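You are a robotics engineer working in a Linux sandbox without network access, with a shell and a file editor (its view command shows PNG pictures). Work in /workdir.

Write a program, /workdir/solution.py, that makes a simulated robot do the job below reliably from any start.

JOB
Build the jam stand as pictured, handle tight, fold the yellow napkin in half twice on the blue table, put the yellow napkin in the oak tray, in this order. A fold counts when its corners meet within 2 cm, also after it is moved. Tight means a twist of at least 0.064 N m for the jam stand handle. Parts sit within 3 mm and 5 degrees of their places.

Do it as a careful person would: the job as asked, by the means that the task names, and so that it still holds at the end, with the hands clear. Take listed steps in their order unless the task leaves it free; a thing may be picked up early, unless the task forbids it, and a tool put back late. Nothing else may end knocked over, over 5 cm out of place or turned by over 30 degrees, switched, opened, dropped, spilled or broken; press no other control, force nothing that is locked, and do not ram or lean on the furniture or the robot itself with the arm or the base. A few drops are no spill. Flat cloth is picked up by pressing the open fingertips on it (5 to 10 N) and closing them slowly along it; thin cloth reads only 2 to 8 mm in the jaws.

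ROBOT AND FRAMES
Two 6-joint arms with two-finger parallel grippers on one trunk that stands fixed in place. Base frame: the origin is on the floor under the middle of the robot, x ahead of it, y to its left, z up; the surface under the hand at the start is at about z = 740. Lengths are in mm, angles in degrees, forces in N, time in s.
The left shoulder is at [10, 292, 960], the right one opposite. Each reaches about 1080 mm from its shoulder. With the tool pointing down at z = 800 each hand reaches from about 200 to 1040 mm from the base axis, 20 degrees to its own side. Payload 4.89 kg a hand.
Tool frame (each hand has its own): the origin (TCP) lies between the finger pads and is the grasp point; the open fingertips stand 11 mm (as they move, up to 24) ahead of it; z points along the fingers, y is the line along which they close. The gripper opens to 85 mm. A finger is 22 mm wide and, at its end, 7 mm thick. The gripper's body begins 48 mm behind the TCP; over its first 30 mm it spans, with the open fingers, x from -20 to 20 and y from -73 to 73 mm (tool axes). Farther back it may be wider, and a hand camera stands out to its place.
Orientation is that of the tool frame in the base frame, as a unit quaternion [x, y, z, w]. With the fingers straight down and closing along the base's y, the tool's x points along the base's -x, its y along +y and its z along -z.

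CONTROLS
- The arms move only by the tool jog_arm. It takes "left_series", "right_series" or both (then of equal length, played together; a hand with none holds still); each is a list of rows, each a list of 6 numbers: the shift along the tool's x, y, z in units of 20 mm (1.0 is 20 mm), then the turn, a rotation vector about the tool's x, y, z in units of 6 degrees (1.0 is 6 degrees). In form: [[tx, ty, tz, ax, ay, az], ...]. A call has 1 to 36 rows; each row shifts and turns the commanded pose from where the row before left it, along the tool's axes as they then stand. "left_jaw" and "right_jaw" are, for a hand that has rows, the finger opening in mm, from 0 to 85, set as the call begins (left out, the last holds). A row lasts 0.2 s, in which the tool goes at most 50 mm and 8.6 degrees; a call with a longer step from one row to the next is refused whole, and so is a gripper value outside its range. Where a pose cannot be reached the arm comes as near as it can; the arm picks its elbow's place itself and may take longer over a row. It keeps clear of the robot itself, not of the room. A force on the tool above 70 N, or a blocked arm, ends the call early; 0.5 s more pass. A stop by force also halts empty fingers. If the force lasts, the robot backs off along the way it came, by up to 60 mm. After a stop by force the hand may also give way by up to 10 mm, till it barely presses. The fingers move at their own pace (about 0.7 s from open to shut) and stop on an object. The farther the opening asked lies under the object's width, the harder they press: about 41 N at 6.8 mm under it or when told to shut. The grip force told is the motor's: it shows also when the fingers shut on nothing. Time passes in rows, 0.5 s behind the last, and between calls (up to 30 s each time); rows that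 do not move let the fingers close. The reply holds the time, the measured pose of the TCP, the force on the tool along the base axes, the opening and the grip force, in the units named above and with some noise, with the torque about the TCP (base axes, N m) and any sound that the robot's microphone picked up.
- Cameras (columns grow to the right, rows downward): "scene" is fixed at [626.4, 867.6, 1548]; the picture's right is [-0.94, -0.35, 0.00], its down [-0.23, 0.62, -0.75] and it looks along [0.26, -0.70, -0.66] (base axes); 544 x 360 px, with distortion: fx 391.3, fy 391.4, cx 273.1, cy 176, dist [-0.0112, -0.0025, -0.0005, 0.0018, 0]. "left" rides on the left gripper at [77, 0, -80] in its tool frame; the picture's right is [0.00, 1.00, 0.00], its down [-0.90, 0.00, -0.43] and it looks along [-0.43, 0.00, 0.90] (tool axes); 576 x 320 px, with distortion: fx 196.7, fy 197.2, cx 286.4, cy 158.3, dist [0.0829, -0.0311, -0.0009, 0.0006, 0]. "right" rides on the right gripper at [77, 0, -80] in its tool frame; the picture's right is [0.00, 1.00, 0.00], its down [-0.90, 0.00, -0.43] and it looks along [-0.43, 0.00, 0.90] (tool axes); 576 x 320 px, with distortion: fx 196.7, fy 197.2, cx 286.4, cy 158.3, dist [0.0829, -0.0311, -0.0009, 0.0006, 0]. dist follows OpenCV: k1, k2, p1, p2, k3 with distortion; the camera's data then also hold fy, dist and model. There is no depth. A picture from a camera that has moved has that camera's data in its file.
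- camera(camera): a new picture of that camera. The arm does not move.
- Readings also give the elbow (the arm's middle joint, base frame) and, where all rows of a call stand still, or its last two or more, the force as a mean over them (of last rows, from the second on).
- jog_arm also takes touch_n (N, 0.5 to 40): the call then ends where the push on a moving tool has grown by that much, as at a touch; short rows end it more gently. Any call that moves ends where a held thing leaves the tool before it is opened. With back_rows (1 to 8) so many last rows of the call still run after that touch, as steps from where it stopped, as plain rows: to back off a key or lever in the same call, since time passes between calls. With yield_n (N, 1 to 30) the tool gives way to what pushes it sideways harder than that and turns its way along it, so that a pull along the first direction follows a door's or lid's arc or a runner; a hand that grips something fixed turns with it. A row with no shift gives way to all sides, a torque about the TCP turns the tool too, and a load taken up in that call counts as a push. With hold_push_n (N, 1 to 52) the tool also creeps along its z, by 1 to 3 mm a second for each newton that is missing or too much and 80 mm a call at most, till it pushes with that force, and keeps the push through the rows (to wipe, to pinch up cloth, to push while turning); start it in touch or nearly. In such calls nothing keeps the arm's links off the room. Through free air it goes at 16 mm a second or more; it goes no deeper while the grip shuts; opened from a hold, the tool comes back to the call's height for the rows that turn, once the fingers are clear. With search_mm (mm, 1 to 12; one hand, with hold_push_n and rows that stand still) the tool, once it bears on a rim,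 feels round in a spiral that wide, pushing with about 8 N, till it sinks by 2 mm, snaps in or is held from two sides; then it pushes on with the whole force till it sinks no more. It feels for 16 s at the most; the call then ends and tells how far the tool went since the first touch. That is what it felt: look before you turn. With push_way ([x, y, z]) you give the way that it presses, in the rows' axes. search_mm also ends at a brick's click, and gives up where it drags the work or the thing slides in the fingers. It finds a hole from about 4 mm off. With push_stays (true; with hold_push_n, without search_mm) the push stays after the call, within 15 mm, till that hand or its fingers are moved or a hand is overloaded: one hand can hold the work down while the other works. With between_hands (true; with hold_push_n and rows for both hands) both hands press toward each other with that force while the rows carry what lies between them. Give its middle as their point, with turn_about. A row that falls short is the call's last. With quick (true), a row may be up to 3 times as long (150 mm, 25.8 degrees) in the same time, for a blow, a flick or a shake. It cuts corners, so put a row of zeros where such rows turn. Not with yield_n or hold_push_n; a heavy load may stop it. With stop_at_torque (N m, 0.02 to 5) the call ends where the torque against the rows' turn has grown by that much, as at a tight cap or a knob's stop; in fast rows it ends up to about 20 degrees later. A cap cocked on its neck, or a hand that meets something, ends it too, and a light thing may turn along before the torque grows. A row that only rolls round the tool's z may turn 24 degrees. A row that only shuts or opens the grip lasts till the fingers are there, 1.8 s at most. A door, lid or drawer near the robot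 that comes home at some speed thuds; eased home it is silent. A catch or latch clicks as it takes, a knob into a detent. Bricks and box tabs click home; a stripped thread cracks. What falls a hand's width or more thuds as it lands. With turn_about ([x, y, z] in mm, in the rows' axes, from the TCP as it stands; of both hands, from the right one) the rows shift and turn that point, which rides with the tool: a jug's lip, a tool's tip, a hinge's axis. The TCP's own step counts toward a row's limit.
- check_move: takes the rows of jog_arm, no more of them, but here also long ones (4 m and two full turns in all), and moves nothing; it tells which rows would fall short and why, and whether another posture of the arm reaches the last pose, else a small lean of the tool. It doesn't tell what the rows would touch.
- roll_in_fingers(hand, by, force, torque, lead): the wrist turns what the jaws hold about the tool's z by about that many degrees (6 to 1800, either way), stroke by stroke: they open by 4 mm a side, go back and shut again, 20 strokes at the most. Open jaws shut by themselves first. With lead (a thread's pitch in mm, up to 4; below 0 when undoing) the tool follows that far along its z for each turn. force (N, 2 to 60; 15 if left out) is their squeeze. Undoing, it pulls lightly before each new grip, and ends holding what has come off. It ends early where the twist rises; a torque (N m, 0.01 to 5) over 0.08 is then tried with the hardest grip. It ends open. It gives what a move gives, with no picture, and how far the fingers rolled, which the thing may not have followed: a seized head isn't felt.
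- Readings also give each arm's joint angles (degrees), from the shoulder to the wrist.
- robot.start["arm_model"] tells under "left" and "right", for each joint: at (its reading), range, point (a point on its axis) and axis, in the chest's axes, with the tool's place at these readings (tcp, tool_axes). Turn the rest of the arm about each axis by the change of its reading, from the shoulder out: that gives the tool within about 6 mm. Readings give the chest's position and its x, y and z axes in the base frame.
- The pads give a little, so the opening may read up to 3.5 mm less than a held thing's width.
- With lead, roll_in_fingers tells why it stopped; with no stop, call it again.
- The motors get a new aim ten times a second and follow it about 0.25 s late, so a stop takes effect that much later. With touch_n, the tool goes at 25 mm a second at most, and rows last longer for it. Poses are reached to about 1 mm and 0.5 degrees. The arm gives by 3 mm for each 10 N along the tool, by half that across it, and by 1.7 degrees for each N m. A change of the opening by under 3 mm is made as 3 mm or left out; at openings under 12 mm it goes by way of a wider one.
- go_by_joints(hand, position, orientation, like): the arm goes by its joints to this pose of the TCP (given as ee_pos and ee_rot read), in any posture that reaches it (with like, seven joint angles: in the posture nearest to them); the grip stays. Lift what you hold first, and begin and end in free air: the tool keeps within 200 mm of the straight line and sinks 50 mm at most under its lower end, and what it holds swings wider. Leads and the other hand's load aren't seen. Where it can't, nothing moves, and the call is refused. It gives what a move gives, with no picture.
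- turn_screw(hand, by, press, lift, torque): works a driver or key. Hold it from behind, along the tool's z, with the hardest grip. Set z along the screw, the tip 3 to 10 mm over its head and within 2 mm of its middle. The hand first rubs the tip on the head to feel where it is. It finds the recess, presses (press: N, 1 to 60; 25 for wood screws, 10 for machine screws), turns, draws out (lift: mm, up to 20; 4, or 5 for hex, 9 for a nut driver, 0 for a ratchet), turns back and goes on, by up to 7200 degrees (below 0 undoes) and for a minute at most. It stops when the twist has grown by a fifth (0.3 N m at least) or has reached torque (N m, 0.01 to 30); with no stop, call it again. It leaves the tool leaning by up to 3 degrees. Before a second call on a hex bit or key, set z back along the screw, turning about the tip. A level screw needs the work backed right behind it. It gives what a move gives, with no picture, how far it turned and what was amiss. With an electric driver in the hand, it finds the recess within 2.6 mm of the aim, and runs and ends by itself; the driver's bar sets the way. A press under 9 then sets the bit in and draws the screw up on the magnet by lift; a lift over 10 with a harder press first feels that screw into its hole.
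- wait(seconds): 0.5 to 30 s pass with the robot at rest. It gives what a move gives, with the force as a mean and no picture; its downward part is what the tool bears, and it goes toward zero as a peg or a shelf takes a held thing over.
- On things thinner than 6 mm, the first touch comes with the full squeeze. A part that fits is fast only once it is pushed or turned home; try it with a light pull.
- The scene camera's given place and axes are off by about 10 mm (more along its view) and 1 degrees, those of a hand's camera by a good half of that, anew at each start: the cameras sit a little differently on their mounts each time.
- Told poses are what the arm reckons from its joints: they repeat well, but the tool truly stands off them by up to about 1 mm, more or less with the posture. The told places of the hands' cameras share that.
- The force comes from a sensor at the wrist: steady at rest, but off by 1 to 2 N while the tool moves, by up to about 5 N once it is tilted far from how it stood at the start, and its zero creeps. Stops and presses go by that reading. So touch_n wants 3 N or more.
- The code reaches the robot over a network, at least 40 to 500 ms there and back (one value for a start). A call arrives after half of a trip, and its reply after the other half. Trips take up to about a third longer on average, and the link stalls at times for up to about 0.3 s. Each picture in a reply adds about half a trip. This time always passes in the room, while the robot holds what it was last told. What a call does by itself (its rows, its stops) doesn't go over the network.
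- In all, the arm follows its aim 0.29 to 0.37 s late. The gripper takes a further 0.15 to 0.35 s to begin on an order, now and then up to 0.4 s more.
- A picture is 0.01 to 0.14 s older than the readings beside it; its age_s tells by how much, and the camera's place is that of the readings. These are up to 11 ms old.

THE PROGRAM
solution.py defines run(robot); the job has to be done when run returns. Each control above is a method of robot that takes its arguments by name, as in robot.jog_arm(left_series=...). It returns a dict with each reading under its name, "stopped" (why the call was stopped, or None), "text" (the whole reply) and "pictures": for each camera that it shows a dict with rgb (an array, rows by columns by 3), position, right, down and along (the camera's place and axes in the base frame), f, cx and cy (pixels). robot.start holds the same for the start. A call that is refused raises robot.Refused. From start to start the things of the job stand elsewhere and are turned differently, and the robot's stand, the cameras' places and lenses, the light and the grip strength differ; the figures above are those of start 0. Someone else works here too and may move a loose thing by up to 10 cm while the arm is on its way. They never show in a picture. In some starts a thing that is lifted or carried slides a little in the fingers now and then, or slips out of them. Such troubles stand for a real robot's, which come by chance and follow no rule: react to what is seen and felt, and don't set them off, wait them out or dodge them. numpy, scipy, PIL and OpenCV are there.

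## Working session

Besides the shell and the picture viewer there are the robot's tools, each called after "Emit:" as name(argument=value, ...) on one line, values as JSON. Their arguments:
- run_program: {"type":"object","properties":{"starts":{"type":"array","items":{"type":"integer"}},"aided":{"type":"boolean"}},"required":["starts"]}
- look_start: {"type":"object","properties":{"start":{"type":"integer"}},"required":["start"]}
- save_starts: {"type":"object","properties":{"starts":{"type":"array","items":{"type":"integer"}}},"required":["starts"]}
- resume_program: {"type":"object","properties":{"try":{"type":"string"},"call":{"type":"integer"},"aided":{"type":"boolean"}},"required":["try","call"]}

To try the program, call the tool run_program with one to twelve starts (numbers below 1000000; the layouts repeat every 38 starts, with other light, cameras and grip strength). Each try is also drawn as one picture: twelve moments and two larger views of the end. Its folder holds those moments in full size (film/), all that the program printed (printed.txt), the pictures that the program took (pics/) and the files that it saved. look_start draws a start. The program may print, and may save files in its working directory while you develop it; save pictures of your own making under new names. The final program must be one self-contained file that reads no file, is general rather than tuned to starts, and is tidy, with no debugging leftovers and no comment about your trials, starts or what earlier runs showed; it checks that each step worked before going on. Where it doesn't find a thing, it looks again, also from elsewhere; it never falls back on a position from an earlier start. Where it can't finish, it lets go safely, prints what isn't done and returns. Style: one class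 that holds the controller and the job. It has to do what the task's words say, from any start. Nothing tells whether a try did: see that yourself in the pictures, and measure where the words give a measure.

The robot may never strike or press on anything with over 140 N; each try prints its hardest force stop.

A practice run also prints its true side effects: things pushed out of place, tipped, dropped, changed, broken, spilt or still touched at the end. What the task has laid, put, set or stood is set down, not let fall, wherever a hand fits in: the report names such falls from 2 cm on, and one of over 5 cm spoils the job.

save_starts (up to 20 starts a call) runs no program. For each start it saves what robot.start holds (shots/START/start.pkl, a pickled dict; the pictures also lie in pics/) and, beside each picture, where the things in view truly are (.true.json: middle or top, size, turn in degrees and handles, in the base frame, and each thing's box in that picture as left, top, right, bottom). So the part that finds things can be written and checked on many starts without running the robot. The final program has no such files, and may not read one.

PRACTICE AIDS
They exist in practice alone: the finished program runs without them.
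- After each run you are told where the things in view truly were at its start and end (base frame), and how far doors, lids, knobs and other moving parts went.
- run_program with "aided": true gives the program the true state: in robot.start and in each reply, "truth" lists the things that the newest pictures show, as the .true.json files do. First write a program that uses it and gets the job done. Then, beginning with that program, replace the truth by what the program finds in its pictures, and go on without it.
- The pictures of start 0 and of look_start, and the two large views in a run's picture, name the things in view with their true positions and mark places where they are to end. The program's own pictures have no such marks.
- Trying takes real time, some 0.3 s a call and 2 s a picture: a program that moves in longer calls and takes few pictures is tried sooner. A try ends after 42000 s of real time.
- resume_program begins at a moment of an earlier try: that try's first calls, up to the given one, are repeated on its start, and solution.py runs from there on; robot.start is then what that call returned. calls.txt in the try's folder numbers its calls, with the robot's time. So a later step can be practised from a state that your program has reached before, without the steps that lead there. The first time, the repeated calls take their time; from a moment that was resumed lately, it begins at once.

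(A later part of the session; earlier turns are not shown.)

View /workdir/view/a.png

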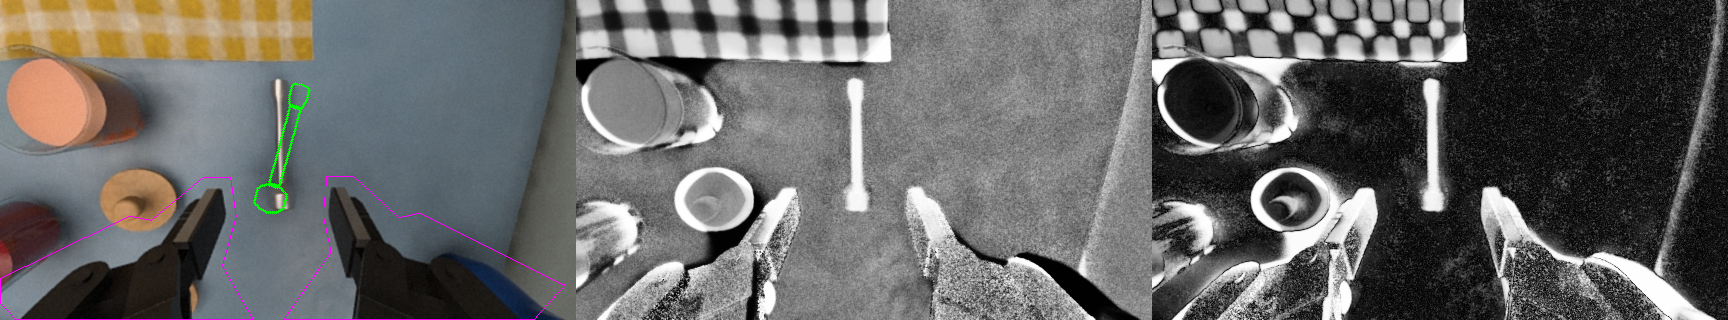

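```bash
cd /workdir; ls; ls src dev; cat dev/build.sh; cat src/a_head.py src/b_vision.py
```

```text
__pycache__
dev
pics
runs
shots
solution.py
src
start0
view
dev:
base.py
build.sh
col.py
crop.py
dry.py
dry2.py
e1.py
e10.py
e11.py
e12.py
e2.py
e3.py
e4.py
e5.py
e6.py
e7.py
e8.py
e9.py
fix.pkl
h.py
jam6.py
kin.py
mont.py
nap10.py
nap11.py
nap12.py
nap6.py
nap7.py
nap8.py
nap9.py
pokes.py
probe.py
r.sh
reach.py
res.sh
sheet.py
show.sh
v1.py
v10.py
v2.py
v3.py
v4.py
v5.py
v6.py
v7.py
v8.py
v9.py
vis.py
vis2.py
which.py
x1.py
xs.sh

src:
a_head.py
b_vision.py
c_move.py
d_find.py
e_stand.py
f_napkin.py
g_run.py
z_end.py
#!/bin/bash
cd /workdir
if [ "$1" = final ]; then cat src/*.py > solution.py; else cat src/[a-y]_*.py dev/probe.py > solution.py; fi
python -m py_compile solution.py && wc -l solution.py
"""Builds the jam stand, folds the napkin in half twice and lays it in the tray.

Lengths are in mm, angles in degrees, forces in N. The place of a thing is [x, y, z, yaw],
with z at its foot. The pose of a hand is (position of the TCP, rotation matrix).
"""
from types import SimpleNamespace

import cv2
import numpy as np
from scipy.ndimage import gaussian_filter1d
from scipy.optimize import least_squares
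from scipy.spatial.transform import Rotation, Slerp

TABLE = 740.0
UP = np.array([0.0, 0.0, 1.0])
DOWN = np.diag([-1.0, 1.0, -1.0])
CAMERA = np.array([77.0, 0.0, -80.0])
HANDS = ('left', 'right')
SIDE = {'left': 1, 'right': -1}


def spin(axis, angle):
    return Rotation.from_rotvec(unit(axis) * angle, degrees=True).as_matrix()


def rx(angle):
    return spin((1, 0, 0), angle)


def ry(angle):
    return spin((0, 1, 0), angle)


def rz(angle):
    return spin((0, 0, 1), angle)


def unit(vector):
    return np.asarray(vector, float) / np.linalg.norm(vector, axis=-1, keepdims=True)


def apart(a, b):
    """Level distance between two points or places."""
    return np.hypot(a[0] - b[0], a[1] - b[1])


def wrap(angle, period):
    return (angle + period / 2) % period - period / 2


def shifted(place, offset):
    """The place that lies at an offset in the axes of another one."""
    return np.r_[place[:3] + rz(place[3]) @ offset, place[3]]


def solid(*levels, straight=(0, 0)):
    """Corners of a convex body from (height, radius) levels, round or with straight sides."""
    return np.array([rz(90 * quarter + angle)[:, 0] * radius + (x * straight[0] / 2, y * straight[1] / 2, height)
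                     for height, radius in levels
                     for quarter, (x, y) in enumerate(((1, 1), (-1, 1), (-1, -1), (1, -1)))
                     for angle in range(0, 91, 10)])


def shape(bodies, colour, contrast, level, period=0, face=None):
    """A thing to look for: its convex bodies, its colour, the contrast that shows its outline best, the
    height of its widest part, its symmetry in yaw and, if only one face stands out, the bodies of that face."""
    return SimpleNamespace(bodies=bodies, colour=colour, contrast=contrast, level=level, period=period, face=face or bodies)


def laid(bodies, slope, height):
    """A long thing lying along x with its middle at the origin and its foot toward -x."""
    return [(body - LONG / 2 * UP) @ ry(90 - slope).T + height * UP for body in bodies]


# Parts of the stand. The base is long in y, the spoon block in x.
BASE_TOP, RECESS_FLOOR, HOLE_FLOOR, STUD, THREAD = 22, 13, 6, 9, 3
RECESS_AT, HOLE_AT, BLOCK_HOLE_AT = 53, 32, 26
POT_HEIGHT, LID_PLUG, LONG = 60, 6, 116
POTS = {'marmalade': 1, 'raspberry': -1}
HANDLE = [solid((0, 8), (11, 8), (18, 5)), solid((18, 5), (93, 5)), solid((93, 5), (99, 14), (112, 14), (116, 9))]
SPOON = [solid((0, 4.5), (3, 6), (62, 6), (84, 4.5)),
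         solid(*[(99 - 17 * np.cos(a), 12 * np.sin(a)) for a in np.linspace(0, np.pi, 9)]) * (0.35, 1, 1)]
POT = [solid((0, 28), (POT_HEIGHT, 28))]
JAM = [solid((44, 24))]
LID = [solid((LID_PLUG, 28), (9, 28)), solid((0, 9), (27, 9), (29, 6))]
RESTING = {'handle': (3.4, 11.3), 'spoon': (0, 6)}
SHAPES = {
    'base': shape([solid((2, 45), (4, 47), (19, 47), (BASE_TOP, 45), straight=(0, 92))], 'walnut', 'dark', 22, 180),
    'block': shape([solid((0, 1), (22, 1), straight=(98, 38))], 'ash', 'tint', 22, 180),
    'marmalade': shape(POT, 'marmalade', 'glow', 44, face=JAM),
    'raspberry': shape(POT, 'raspberry', 'glow', 44, face=JAM),
    'lid': shape(LID, 'beech', 'glow', 9),
    'handle': shape(HANDLE, 'steel', 'tint', 112),
    'spoon': shape(SPOON, 'beech', 'glow', 99, 180),
    'lying handle': shape(laid(HANDLE, *RESTING['handle']), 'steel', 'tint', 11, 360),
    'lying spoon': shape(laid(SPOON, *RESTING['spoon']), 'beech', 'tint', 6, 360),
    'tray': shape([solid((0, 18), (35, 22), straight=(216, 216))], 'oak', 'tint', 35, 90),
}

# How standing parts are taken: height of the grip, opening before it, width in the jaws.
GRIPS = {'marmalade': (57, 72, 56), 'raspberry': (57, 72, 56), 'lid': (39, 35, 17.6), 'spoon': (106, 40, 23.7)}
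# Tries round a seat that a part has missed.
POKES = [(0, 0)] + [(r * np.cos(a), r * np.sin(a)) for r, count in ((1.4, 6), (2.8, 10))
                    for a in np.linspace(0, 2 * np.pi, count, endpoint=False)]
# The napkin is gripped this far inside its hem; its corners hang this far over the table's edge.
INSET, OVERHANG = 15, 14


class Job:
    """The controller of both arms and the job that they do."""

    class Hitch(Exception):
        """A step did not go as it should."""

    def __init__(self, robot):
        self.robot = robot
        self.reply = robot.start
        self.aim = {hand: self.pose(hand) for hand in HANDS}
        self.idle_force = {hand: self.force(hand) for hand in HANDS}
        self.mounting = {hand: np.zeros(6) for hand in HANDS}
        self.blue = {}
        self.due = {'base': 1, 'block': 1, 'lying handle': 1, 'marmalade': 1, 'raspberry': 1, 'lid': 2, 'lying spoon': 0}
        self.loose = {name: [] for name in self.due}
        self.riders = {'base': [], 'block': [('spoon', (side * BLOCK_HOLE_AT, 0, HOLE_FLOOR)) for side in (-1, 1)]}
        self.held = None
        self.napkin = None
        self.table_edge = None

    # ---- Seeing ----

    def look(self, hand):
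        return self.make_view(hand, self.robot.camera(camera=hand)['pictures'][hand])

    def make_view(self, hand, picture):
        """A picture with its camera, the pixels not hidden by the fingers and its colour classes."""
        view = SimpleNamespace(
            rgb=picture['rgb'].astype(np.float32), lens=picture['dist'],
            focal=np.array([picture['f'], picture['fy']]), centre=np.array([picture['cx'], picture['cy']]),
            told=(np.array(picture['position']), np.array([picture[k] for k in ('right', 'down', 'along')]).T))
        self.mount(view, self.mounting[hand])
        p, R = self.pose(hand)
        half, tip = self.width(hand) / 2, self.tip(self.width(hand))
        links = ([(14, half - 3, tip + 4), (14, half + 12, tip + 4), (16, half - 4, tip - 45), (16, half + 22, tip - 45)],
                 [(18, half - 4, tip - 38), (18, half + 26, tip - 30), (22, 0, -52), (22, half + 42, -42)])
        view.free = ~self.cover(view, [p + np.array([(e * x, s * y, z) for x, y, z in link for e in (1, -1)]) @ R.T
                                       for link in links for s in (1, -1)])
        self.classify(hand, view)
        return view

    def classify(self, hand, view):
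        """Sorts the pixels by their colour against that of the blue table."""
        logs = np.log(cv2.GaussianBlur(view.rgb, (0, 0), 0.7) + 8)
        tones = np.dstack([logs[..., 0] - logs[..., 2], logs[..., 0] - logs[..., 1], logs.mean(2)])
        if hand not in self.blue:
            found, seen = self.sample(view, tones, self.grid(view.eye, 450, TABLE, 8))
            found = found[seen & (found[..., 0] > -0.7)]
            self.blue[hand] = np.median(found[found[:, 0] < np.percentile(found[:, 0], 8) + 0.12], 0)
        blue = self.blue[hand]
        warm, red, light = np.moveaxis(tones - blue, 2, 0)
        r, b = (view.rgb[..., 0] + 8) * np.float32(np.exp(-blue[0])), view.rgb[..., 2] + 8
        scale = np.float32(np.exp(blue[2]))
        view.contrasts = {'tint': np.tanh(np.log(r / b) / 0.6), 'glow': (r - b) / scale, 'dark': -b / scale}
        view.colours = {name: mask.astype(np.float32) for name, mask in {
            'table': abs(warm) < 0.25,
            'steel': (warm > 0.1) & (warm < 0.36) & (light > -0.6),
            'walnut': (warm > 0.36) & (warm < 1) & (red > 0.52 * warm) & (red < 0.8 * warm) & (light < 0.25),
            'marmalade': ((warm > 1.2) & (red > 0.55) & (red < 0.62 * warm)
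                          | (warm > 0.5) & (red > 0.55 * warm) & (red < 0.8 * warm) & (light > 0.05)),
            'raspberry': (warm > 0.3) & (red > 0.82 * warm),
            'beech': (warm > 0.62) & (warm < 1.02) & (abs(red - 0.46 * warm) < 0.045),
            'ash': (warm > 0.42) & (warm < 0.95) & (abs(red - 0.47 * warm) < 0.045),
            'oak': (warm > 0.88) & (warm < 1.3) & (abs(red - 0.435 * warm) < 0.055),
            'yellow': (warm > 1.3) & (red < 0.55),
            'cloth': (warm > 0.33) & (red < 0.16 + 0.2 * warm) & (light > -0.6)}.items()}

    @staticmethod
    def mount(view, error):
        """Places the camera of a view, given the shift and turn by which it is off its told place."""
        view.eye = view.told[0] + view.told[1] @ error[:3]
        view.axes = view.told[1] @ Rotation.from_rotvec(error[3:], degrees=True).as_matrix()

    @staticmethod
    def project(view, points):
        """Pixels of points in the base frame; far outside the picture where they can't be in it."""
        local = (points - view.eye) @ view.axes
        x, y = np.moveaxis(local[..., :2] / np.maximum(local[..., 2:], 1), -1, 0)
        k1, k2, p1, p2, k3 = view.lens
        r = np.minimum(x * x + y * y, 2.8)
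        gain = 1 + r * (k1 + r * (k2 + r * k3))
        bent = np.stack([x * gain + 2 * p1 * x * y + p2 * (r + 2 * x * x),
                         y * gain + 2 * p2 * x * y + p1 * (r + 2 * y * y)], -1)
        return np.clip(bent * view.focal + view.centre, -9999, 9999).astype(np.float32)

    def cover(self, view, bodies):
        """The pixels that convex bodies cover."""
        mask = np.zeros(view.rgb.shape[:2], np.uint8)
        for body in bodies:
            cv2.fillConvexPoly(mask, cv2.convexHull(np.int32(self.project(view, body) * 8)), 1, shift=3)
        return mask > 0

    def sample(self, view, image, points, free=None):
        """Values of an image at a table of points, and which of these are in sight."""
        pixels = self.project(view, points)
        free = view.free if free is None else free
        return (cv2.remap(image, pixels, None, cv2.INTER_LINEAR, borderMode=cv2.BORDER_REPLICATE),
                cv2.remap(np.uint8(free), pixels, None, cv2.INTER_NEAREST) > 0)

    @staticmethod
    def grid(centre, half, z, step):
        steps = np.arange(-half, half + step / 2, step)
        x, y = np.meshgrid(centre[0] + steps, centre[1] + steps, indexing='ij')
        return np.dstack([x, y, np.full_like(x, z)])

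    @staticmethod
    def placed(bodies, place):
        return [body @ rz(place[3]).T + place[:3] for body in bodies]

    def outline(self, view, bodies):
        """Points all round the silhouettes of convex bodies, with their outward normals."""
        points, normals = [], []
        for body in bodies:
            local = (body - view.eye) @ view.axes
            flat = np.float32(local[:, :2] / local[:, 2:] * view.focal)
            hull = cv2.convexHull(flat, returnPoints=False)[:, 0]
            hull = np.r_[hull, hull[0]]
            run = np.r_[0, np.cumsum(np.linalg.norm(np.diff(flat[hull], axis=0), axis=1))]
            stops = np.arange(1, run[-1], max(2, run[-1] / 200))
            before, at, after = (np.transpose([np.interp(stops + d, run, c) for c in body[hull].T]) for d in (-1, 0, 1))
            normal = unit(np.cross(after - before, at - view.eye))
            points.append(at)
            normals.append(normal * np.sign(((at - body.mean(0)) * normal).sum(1))[:, None])
        return np.vstack(points), np.vstack(normals)

    def fit(self, view, name, guess, hidden=(), play=(20, 20, 0, 20), reach=7):
        """Moves a shape onto the edges in a view.

        hidden: bodies that may stand in front of it. play: how far each number of the guess may be off.
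        Returns the place, the share of the outline that is in sight, and the share of that on an edge.
        """
        kind, place, grow = SHAPES[name], np.array(guess, float), 0.0
        free = view.free & (cv2.dilate(np.uint8(self.cover(view, hidden)), np.ones((5, 5), np.uint8)) == 0)
        image = view.contrasts[kind.contrast]
        stiff = 4 / np.maximum(np.r_[np.multiply(play, (1, 1, 1, kind.period > 0)), 1], 1e-3) ** 2
        for span in (reach, reach / 2 + 1, 3, 2.5):
            bodies = self.placed(kind.face, place)
            if ((np.vstack(bodies) - view.eye) @ view.axes[:, 2]).min() < 20:
                return place, 0.0, 0.0
            points, normals = self.outline(view, bodies)
            pixel = np.linalg.norm(points - view.eye, axis=1).mean() / view.focal[0]
            margin, count = 10, int(4 * span / pixel) + 1
            offsets = np.arange(-count - margin, count + margin + 1) * pixel / 4 + grow
            values, seen = self.sample(view, image, points[:, None] + offsets[:, None] * normals[:, None], free)
            outer = self.sample(view, image, (points + 2 * pixel * normals)[None], ~self.cover(view, bodies))[1][0]
            inner = ~outer & self.sample(view, image, points[None], np.ones_like(free))[1][0]
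            seen = seen.all(1) & outer
            sight = seen.sum() / max((~inner).sum(), 1)
            if seen.sum() < 12:
                return place, 0.0, 0.0
            fall = -gaussian_filter1d(values[seen], 3, axis=1, order=1)[:, margin:-margin]
            best, sharp = fall.argmax(1), fall.max(1)
            real = (best > 0) & (best < 2 * count) & (sharp > max(0.25 * np.median(sharp), 0.006))
            if real.sum() < 10:
                return place, sight, 0.0
            off, normals, arms = offsets[margin + best[real]], normals[seen][real], points[seen][real] - place[:3]
            rates = np.c_[normals, np.radians(np.cross(arms, normals)[:, 2]), np.ones(len(off))]
            weights = np.ones(len(off))
            for k in range(8):
                change = np.linalg.solve(rates.T * weights @ rates + np.diag(stiff),
                                         rates.T * weights @ off - stiff * np.r_[place - guess, 0])
                miss = off - rates @ change
                weights = 1 / (1 + (miss / max(0.4 * pixel, span / 2 ** k)) ** 2)
            place, grow = place + change[:4], np.clip(change[4], -2, 2)
        return place, sight, (abs(miss + change[4] - grow) < max(0.8, 0.8 * pixel)).sum() / seen.sum()

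    def candidates(self, view, name, centre, reach, z=TABLE):
        """Rough places, with scores, where a patch of a thing's colour has its form."""
        kind = SHAPES[name]
        size = np.linalg.norm(np.vstack(kind.face)[:, :2], axis=1).max()
        step = max(2.0, size / 40)
        half = int((size + 12) / step) + 1
        points = self.grid(centre, reach + size, z + kind.level, step)
        own, seen = self.sample(view, view.colours[kind.colour], points)
        seen = np.float32(seen)
        rim = cv2.getStructuringElement(cv2.MORPH_ELLIPSE, (2 * int(max(10 / step, 3)) + 1,) * 2)
        yaws, scores = np.arange(0, max(kind.period, 1), 6), []

        def share(kernel):
            total, count = (cv2.filter2D(image, -1, kernel / kernel.sum(), borderType=cv2.BORDER_CONSTANT)
                            for image in (own * seen, seen))
            return total / np.maximum(count, 0.7)

        for yaw in yaws:
            inside = np.zeros((2 * half + 1,) * 2, np.uint8)
            for body in self.placed(kind.face, np.array([0, 0, 0, yaw])):
                cv2.fillConvexPoly(inside, cv2.convexHull(np.int32((body[:, 1::-1] / step + half) * 8)), 1, shift=3)
            scores.append(share(inside) - share(cv2.dilate(inside, rim) - inside))
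        score, turn, found = np.max(scores, 0), yaws[np.argmax(scores, 0)], []
        score[abs(points[..., :2] - centre[:2]).max(2) > reach] = 0
        while score.max() > 0.3 and len(found) < 4:
            at = np.unravel_index(score.argmax(), score.shape)
            found.append((np.r_[points[at], turn[at]] - [0, 0, kind.level, 0], score[at]))
            score[np.linalg.norm(points - points[at], axis=2) < min(1.5 * size, 60)] = 0
        return found

    def from_above(self, views, colour, points):
        """For points on a level, the share of the views that see a colour there, and how many see them."""
        votes, count = np.zeros((2,) + points.shape[:2])
        for view in views:
            values, seen = self.sample(view, view.colours[colour], points)
            seen &= np.linalg.norm(points - view.eye, axis=2) < 2.2 * (view.eye[2] - points[..., 2])
            votes += values * seen
            count += seen
        return votes / np.maximum(count, 1), count

    def cloth(self, views, centre, z=TABLE + 2):
        """The napkin as it lies: the points that it covers, the rectangle round them, and whether it is all in sight."""
        points = self.grid(centre, 420, z, 1.5)
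        share, count = self.from_above(views, 'cloth', points)
        mask = np.uint8((share > 0.5) & (points[..., 0] > (self.table_edge or 0)))
        mask = cv2.morphologyEx(mask, cv2.MORPH_CLOSE, np.ones((3, 3), np.uint8))
        labels = cv2.connectedComponents(cv2.morphologyEx(mask, cv2.MORPH_OPEN, np.ones((5, 5), np.uint8)))[1]
        yellow = np.bincount(labels.ravel(), (self.from_above(views, 'yellow', points)[0] * (labels > 0)).ravel())
        if yellow.max() < 300:
            return None
        mask = labels == yellow.argmax()
        border = (cv2.dilate(np.uint8(mask), np.ones((5, 5), np.uint8)) > 0) & ~mask
        covered = points[mask][:, :2]
        yaw = wrap(cv2.minAreaRect(np.float32(covered))[2], 90)
        low, high = np.percentile(covered @ rz(yaw)[:2, :2], [0.5, 99.5], axis=0)
        return SimpleNamespace(points=covered, centre=rz(yaw) @ np.r_[(low + high) / 2, z], yaw=yaw,
                               size=(high - low) / 0.99, whole=(count[border] > 0).mean() > 0.97)

    def sightings(self, views, centre, z, search):
        """Directions, in each camera's axes, toward patches of the napkin's check that three views or more show."""
        points, half, tops, rows = self.grid(centre, 220, z, 1.0), 20, [], []
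        for view in views:
            top, seen = self.sample(view, np.log((view.rgb[..., 2] + 20) / (view.rgb[..., 0] + 20)), points)
            rays = points - view.eye
            seen &= (rays @ view.axes[:, 2]) * np.linalg.norm(rays, axis=2) / -rays[..., 2] < 520
            tops.append((cv2.GaussianBlur(top, (0, 0), 1.5), seen))
        for i, j in np.mgrid[33:408:24, 33:408:24].reshape(2, -1).T:
            wide = np.s_[i - half - search:i + half + search + 1, j - half - search:j + half + search + 1]
            showing = [k for k, (_, seen) in enumerate(tops) if seen[wide].all()]
            if len(showing) < 3:
                continue
            patch, row = tops[showing[0]][0][i - half:i + half + 1, j - half:j + half + 1], np.zeros((len(views), 3))
            if patch.std() < 0.08:
                continue
            for k in showing:
                score = cv2.matchTemplate(tops[k][0][wide], patch, cv2.TM_CCOEFF_NORMED)
                a, b = np.unravel_index(score.argmax(), score.shape)
                if score[a, b] > 0.8 and min(a, b) > 0 and max(a, b) < 2 * search:
                    fine = [(c[0] - c[2]) / (2 * (c[0] - 2 * c[1] + c[2])) for c in (score[a - 1:a + 2, b], score[a, b - 1:b + 2])]
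                    row[k] = unit((points[i, j] + np.r_[np.add((a, b), fine) - search, 0] - views[k].eye) @ views[k].axes)
            if row.any(1).sum() >= 3:
                rows.append(row)
        return np.array(rows)

    def solve_mounting(self, views, centre):
        """The camera's error at which the sightings of all views meet, or None if they don't."""
        def misses(error):
            for view in views:
                self.mount(view, error)
            eyes = np.array([view.eye for view in views])
            rays = np.einsum('kab,nkb->nka', np.array([view.axes for view in views]), sightings)
            across = (np.eye(3) - rays[..., None] * rays[..., None, :]) * used[..., None, None]
            meet = np.linalg.solve(across.sum(1), np.einsum('nkab,kb->na', across, eyes)[..., None])[..., 0]
            return np.einsum('nkab,nkb->nka', across, meet[:, None] - eyes)[used], np.median(meet[:, 2])

        error, z = np.zeros(6), TABLE + 1
        for view in views:
            self.mount(view, error)
        for search in (13, 5, 3):
            sightings = self.sightings(views, centre, z, search)
            if len(sightings) < 15:
                return None
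            used = sightings.any(2)
            error = least_squares(lambda e: np.r_[misses(e)[0].ravel(), e / [6, 6, 6, 0.6, 0.6, 0.6]],
                                  error, loss='soft_l1', f_scale=0.5).x
            miss, z = misses(error)
        return error if np.median(np.linalg.norm(miss, axis=1)) < 0.4 and abs(z - TABLE) < 5 else None
```

```bash
cd /workdir; cat src/c_move.py src/d_find.py
```

```text
    # ---- Moving ----

    def pose(self, hand):
        return np.array(self.reply[hand + '_ee_pos']), Rotation.from_quat(self.reply[hand + '_ee_rot']).as_matrix()

    def width(self, hand):
        return self.reply[hand + '_width']

    def force(self, hand):
        return np.array(self.reply[hand + '_force'])

    @staticmethod
    def tip(opening):
        """How far the fingertips stand ahead of the TCP."""
        return np.interp(opening, [0, 20, 40, 60, 85], [24.5, 24, 22.5, 19, 11])

    def by_tips(self, point, R, opening=0):
        """The pose that puts the middle between the fingertips at a point."""
        return np.asarray(point, float) - self.tip(opening) * R[:, 2], R

    def send(self, control, hands, **arguments):
        """Calls a control and notes the poses from which the next rows start."""
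        try:
            self.reply = control(**arguments)
        except self.robot.Refused as refusal:
            raise self.Hitch(str(refusal))
        pressing = self.reply['stopped'] or 'touch_n' in arguments or 'hold_push_n' in arguments
        for hand in hands:
            p, R = self.pose(hand)
            if not pressing:
                self.idle_force[hand] = self.force(hand)
            self.aim[hand] = p - R @ ((self.force(hand) - self.idle_force[hand]) @ R * [0.15, 0.15, 0.3]), R

    def jog(self, rows, jaw, **options):
        """Plays rows. Tells whether a touch that was asked for ended them; any other stop is a hitch."""
        for hand in rows:
            if jaw is not None:
                options[hand + '_jaw'] = jaw
        for first in range(0, max(map(len, rows.values())), 36):
            series = {hand + '_series': rows[hand][first:first + 36] for hand in rows}
            self.send(self.robot.jog_arm, rows, **series, **options)
            stop = self.reply['stopped']
            if stop and 'touch_n' in options and 'changed by as much' in stop:
                return True
            if stop:
                raise self.Hitch(stop)
        return False

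    def move(self, ways, jaw=None, step=40.0, **options):
        """Moves hands together along straight lines through their lists of poses."""
        rows, now = {hand: [] for hand in ways}, dict(self.aim)
        for poses in zip(*ways.values()):
            legs = {}
            for hand, (p, R) in zip(ways, poses):
                start, S = now[hand]
                now[hand] = np.asarray(p, float), S if R is None else R
                legs[hand] = S, now[hand][0] - start, Rotation.from_matrix(S.T @ now[hand][1]).as_rotvec(degrees=True)
            count = int(max(max(np.linalg.norm(shift) / step, np.linalg.norm(turn) / 8) for _, shift, turn in legs.values())) + 1
            for hand, (S, shift, turn) in legs.items():
                for k in range(count):
                    R = S @ Rotation.from_rotvec(turn * k / count, degrees=True).as_matrix()
                    rows[hand].append((np.r_[shift @ R / 20, turn / 6] / count).tolist())
        if self.jog({hand: rows[hand] + [[0.0] * 6] for hand in ways}, jaw, **options):
            return True
        for hand in ways:
            p, R = self.pose(hand)
            if np.linalg.norm(p - now[hand][0]) > 10 or Rotation.from_matrix(R.T @ now[hand][1]).magnitude() > 0.1:
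                raise self.Hitch(f'the {hand} hand did not get to its aim')
        return False

    def go(self, hand, p, R=None, **options):
        return self.move({hand: [(p, R)]}, **options)

    def stay(self, hands, jaw=None, rows=3, **options):
        self.jog({hand: [[0.0] * 6] * rows for hand in hands}, jaw, **options)

    def reaches(self, hand, p, R, bend=15):
        """Whether an arm can take a pose with its elbow still bent."""
        model, joints = self.robot.start['arm_model'][hand], [0, 1, 3, 4, 5, 6]
        chest = np.array(self.robot.start['chest axes']).T
        p, R = (p - np.array(self.robot.start['chest position'])) @ chest, chest.T @ R
        home = np.array(model['at'])[joints]
        angles = home.copy()
        for _ in range(60):
            turn, shift, points, axes = np.eye(3), np.zeros(3), [], []
            for k, angle in zip(joints, angles - home):
                point, joint = np.array(model['point'][k]), spin(model['axis'][k], angle)
                points.append(turn @ point + shift)
                axes.append(turn @ unit(model['axis'][k]))
                turn, shift = turn @ joint, shift + turn @ (point - joint @ point)
            tcp, tool = turn @ model['tcp'] + shift, turn @ np.array(model['tool_axes']).T
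            error = np.r_[(p - tcp) / 200, Rotation.from_matrix(R @ tool.T).as_rotvec()]
            if abs(error).max() < 2e-3:
                return angles[2] > bend
            rates = np.vstack([np.cross(axes, tcp - points).T / 200, np.transpose(axes)])
            change = rates.T @ np.linalg.solve(rates @ rates.T + 1e-3 * np.eye(6), error)
            angles += np.degrees(change * min(1, 0.4 / abs(change).max()))
            angles[2] = max(angles[2], 2)
        return False

    def room(self, poses, opening, but=None):
        """The least gap between the hand, with what it holds, and the things on the table."""
        half = opening / 2
        balls = [(0, side * y, z, radius) for side in (1, -1) for y, z, radius in
                 ((half + 2, self.tip(opening) - 9, 10), (half + 9, -8, 12), (half + 12, -30, 15), (half / 2 + 32, -55, 20))]
        balls = np.array(balls + [(0, 0, -68, 20), (0, 0, -115, 40), (0, 0, -190, 45), (80, 0, -95, 30)])
        if self.held:
            corners = np.vstack(self.held_bodies(np.zeros(3), np.eye(3)))[::3]
            balls = np.vstack([balls, np.c_[corners, np.zeros(len(corners))]])
        posts = [(0, 0, 0, 0)]
        for name, place in self.things():
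            if but is None or apart(place, but) > 8:
                for body in SHAPES[name].bodies:
                    low, high = body.min(0), body.max(0)
                    radius = (high - low)[:2].min() / 2
                    posts += [np.r_[shifted(place, np.r_[at, high[2]])[:3], radius]
                              for at in np.linspace(low[:2] + radius, high[:2] - radius, 5)]
        posts = np.array(posts)
        gaps = np.array([p + balls[:, :3] @ R.T for p, R in poses])[:, :, None] - posts[:, :3]
        aside = np.maximum(np.linalg.norm(gaps[..., :2], axis=3) - posts[:, 3], 0)
        return (np.hypot(aside, np.maximum(gaps[..., 2], 0)) - balls[:, 3, None]).min()

    def raised(self, p, R, z):
        """A position of the right hand lifted to a height, and drawn in if that is beyond its reach."""
        if p[2] >= z:
            return p
        for back in range(0, 120, 12):
            if self.reaches('right', np.array([p[0] - back, p[1], z]), R, 10):
                break
        return np.array([p[0] - back, p[1], z])

    def travel(self, p, R, jaw=None):
        """Takes the right hand up, across and down to a pose, as high as it takes to pass everything."""
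        start, S = self.aim['right']
        yaws = [np.degrees(np.arctan2(-Q[0, 1], Q[1, 1])) for Q in (S, R)]
        turns = [S, rz(np.mean(yaws)) @ DOWN, R] if abs(yaws[0] - yaws[1]) > 140 else [S, R]
        blend, shares = Slerp(np.linspace(0, 1, len(turns)), Rotation.from_matrix(turns)), np.linspace(0, 1, 25)
        for z in np.arange(min(start[2], p[2], 1000), 1020, 12):
            ends = [self.raised(q, Q, z) for q, Q in ((start, S), (p, R))]
            if self.room(zip(np.linspace(*ends, 25), blend(shares).as_matrix()), max(self.width('right'), jaw or 0)) > 16:
                break
        self.move({'right': list(zip(np.linspace(*ends, len(turns)), turns)) + [(p, R)]}, jaw, 30 if self.held else 40)

    def overlook(self, hand, point, distance):
        """A pose whose camera has a point in the middle of the part of its picture that the fingers leave free."""
        for lean in range(-8, 40, 4):
            R = ry(-lean) @ DOWN
            p = np.asarray(point[:3], float) - R @ (CAMERA + distance * ry(-8)[:, 2])
            if self.reaches(hand, p, R, 25):
                break
        return p, R

    def park(self, hand):
        return [(np.array([580, SIDE[hand] * 330, 1040]), DOWN)]

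    # ---- Knowing where things are ----

    def calibrate(self, hand):
        """Finds how a hand's camera truly sits, from six views of the napkin's check."""
        side, other = SIDE[hand], HANDS[hand == 'left']
        self.move({other: self.park(other), hand: [((740, side * 60, 1000), DOWN)]}, jaw=85)
        for _ in range(3):
            views = [self.look(hand)]
            napkin = self.cloth(views, (830, 0))
            if napkin is None:
                self.go(hand, self.aim[hand][0] + (0, side * 150, 0))
                continue
            for offset, yaw, pitch in (((-115, 30, 120), 0, -25), ((-45, 70, 130), 75, -10), ((-85, 90, 180), 75, 15),
                                       ((-105, 50, 120), 0, 15), ((-75, 10, 140), -75, 25)):
                self.go(hand, napkin.centre + np.multiply(offset, (1, side, 1)), rz(-side * yaw) @ ry(pitch) @ DOWN)
                views.append(self.look(hand))
            self.go(hand, napkin.centre + (-95, side * 60, 260), DOWN)
            error = self.solve_mounting(views, napkin.centre)
            if error is not None:
                self.mounting[hand] = error
                return views
        raise self.Hitch(f'the {hand} camera could not be calibrated on the napkin')

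    def things(self):
        """Names and places of all parts that are known to stand or lie on the table."""
        return [thing for name, places in self.loose.items() for place in places
                for thing in [(name, place)] + self.riding(name, place)]

    def riding(self, name, place):
        return [(rider, shifted(place, offset)) for rider, offset in self.riders.get(name, ())]

    def held_bodies(self, p, R):
        return [p + (self.held.foot + body @ self.held.axes.T) @ R.T for body in SHAPES[self.held.name].bodies]

    def refine(self, view, name, guess, **options):
        """Fits a thing in a view, minding whatever may stand in front of it."""
        level = guess[2] + SHAPES[name].level
        others = [(other, place) for other, places in self.loose.items() if other != name for place in places]
        others += [rider for other, place in others + [(name, guess)] for rider in self.riding(other, place)]
        hidden = [body for other, place in others if other != name or apart(place, guess) > 12
                  for body in self.placed(SHAPES[other].bodies, place) if body[:, 2].max() > level + 8]
        if self.held:
            hidden += self.held_bodies(*self.pose('right'))
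        fits = [self.fit(view, name, guess + (0, 0, 0, turn), hidden, **options) for turn in (0, 180)[:1 + name.startswith('lying')]]
        place, sight, match = max(fits, key=lambda found: found[2])
        place[3] = wrap(place[3], SHAPES[name].period or 360)
        return place, sight, match

    def search(self, view, name, centre, reach):
        """Places of the things of a kind that a view shows clearly, the clearest first."""
        found = []
        for guess, score in self.candidates(view, name, np.asarray(centre), reach):
            place, sight, match = self.refine(view, name, guess)
            loaded = name == 'base' and self.riders['base']
            if sight > 0.5 and match > 0.6 and score * match > (0.25 if loaded else 0.45):
                found.append((score * match, place))
        return [place for _, place in sorted(found, key=lambda pair: -pair[0])]

    def survey(self):
        """Looks over the parts, from one place after another, until each is found where it now is."""
        for x, y in ((780, -340), (900, -430), (720, -480), (900, -220), (680, -200), (780, -60)):
            self.travel(*self.overlook('right', (x, y, TABLE), 360), jaw=85)
            view = self.look('right')
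            for name, places in self.loose.items():
                fits = [(old,) + self.refine(view, name, old) for old in places]
                places[:] = [old if sight < 0.5 else new for old, new, sight, match in fits if sight < 0.5 or match > 0.55]
            for name, places in self.loose.items():
                if len(places) < self.due[name]:
                    for place in self.search(view, name, (x + 40, y), 290):
                        if len(places) < self.due[name] and all(other != name or apart(place, at) > 35 for other, at in self.things()):
                            places.append(place)
            missing = [name for name, places in self.loose.items() if len(places) < self.due[name]]
            if not missing:
                return view
        raise self.Hitch('not found: ' + ', '.join(missing))

    def confirm(self, name, index=0):
        """Takes a close look at a loose thing just before acting on it."""
        place, sight, match = self.refine(self.look('right'), name, self.loose[name][index])
        if sight < 0.15 or match < 0.5:
            raise self.Hitch(f'the {name} is no longer where it was')
        self.loose[name][index] = place
        return place
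```

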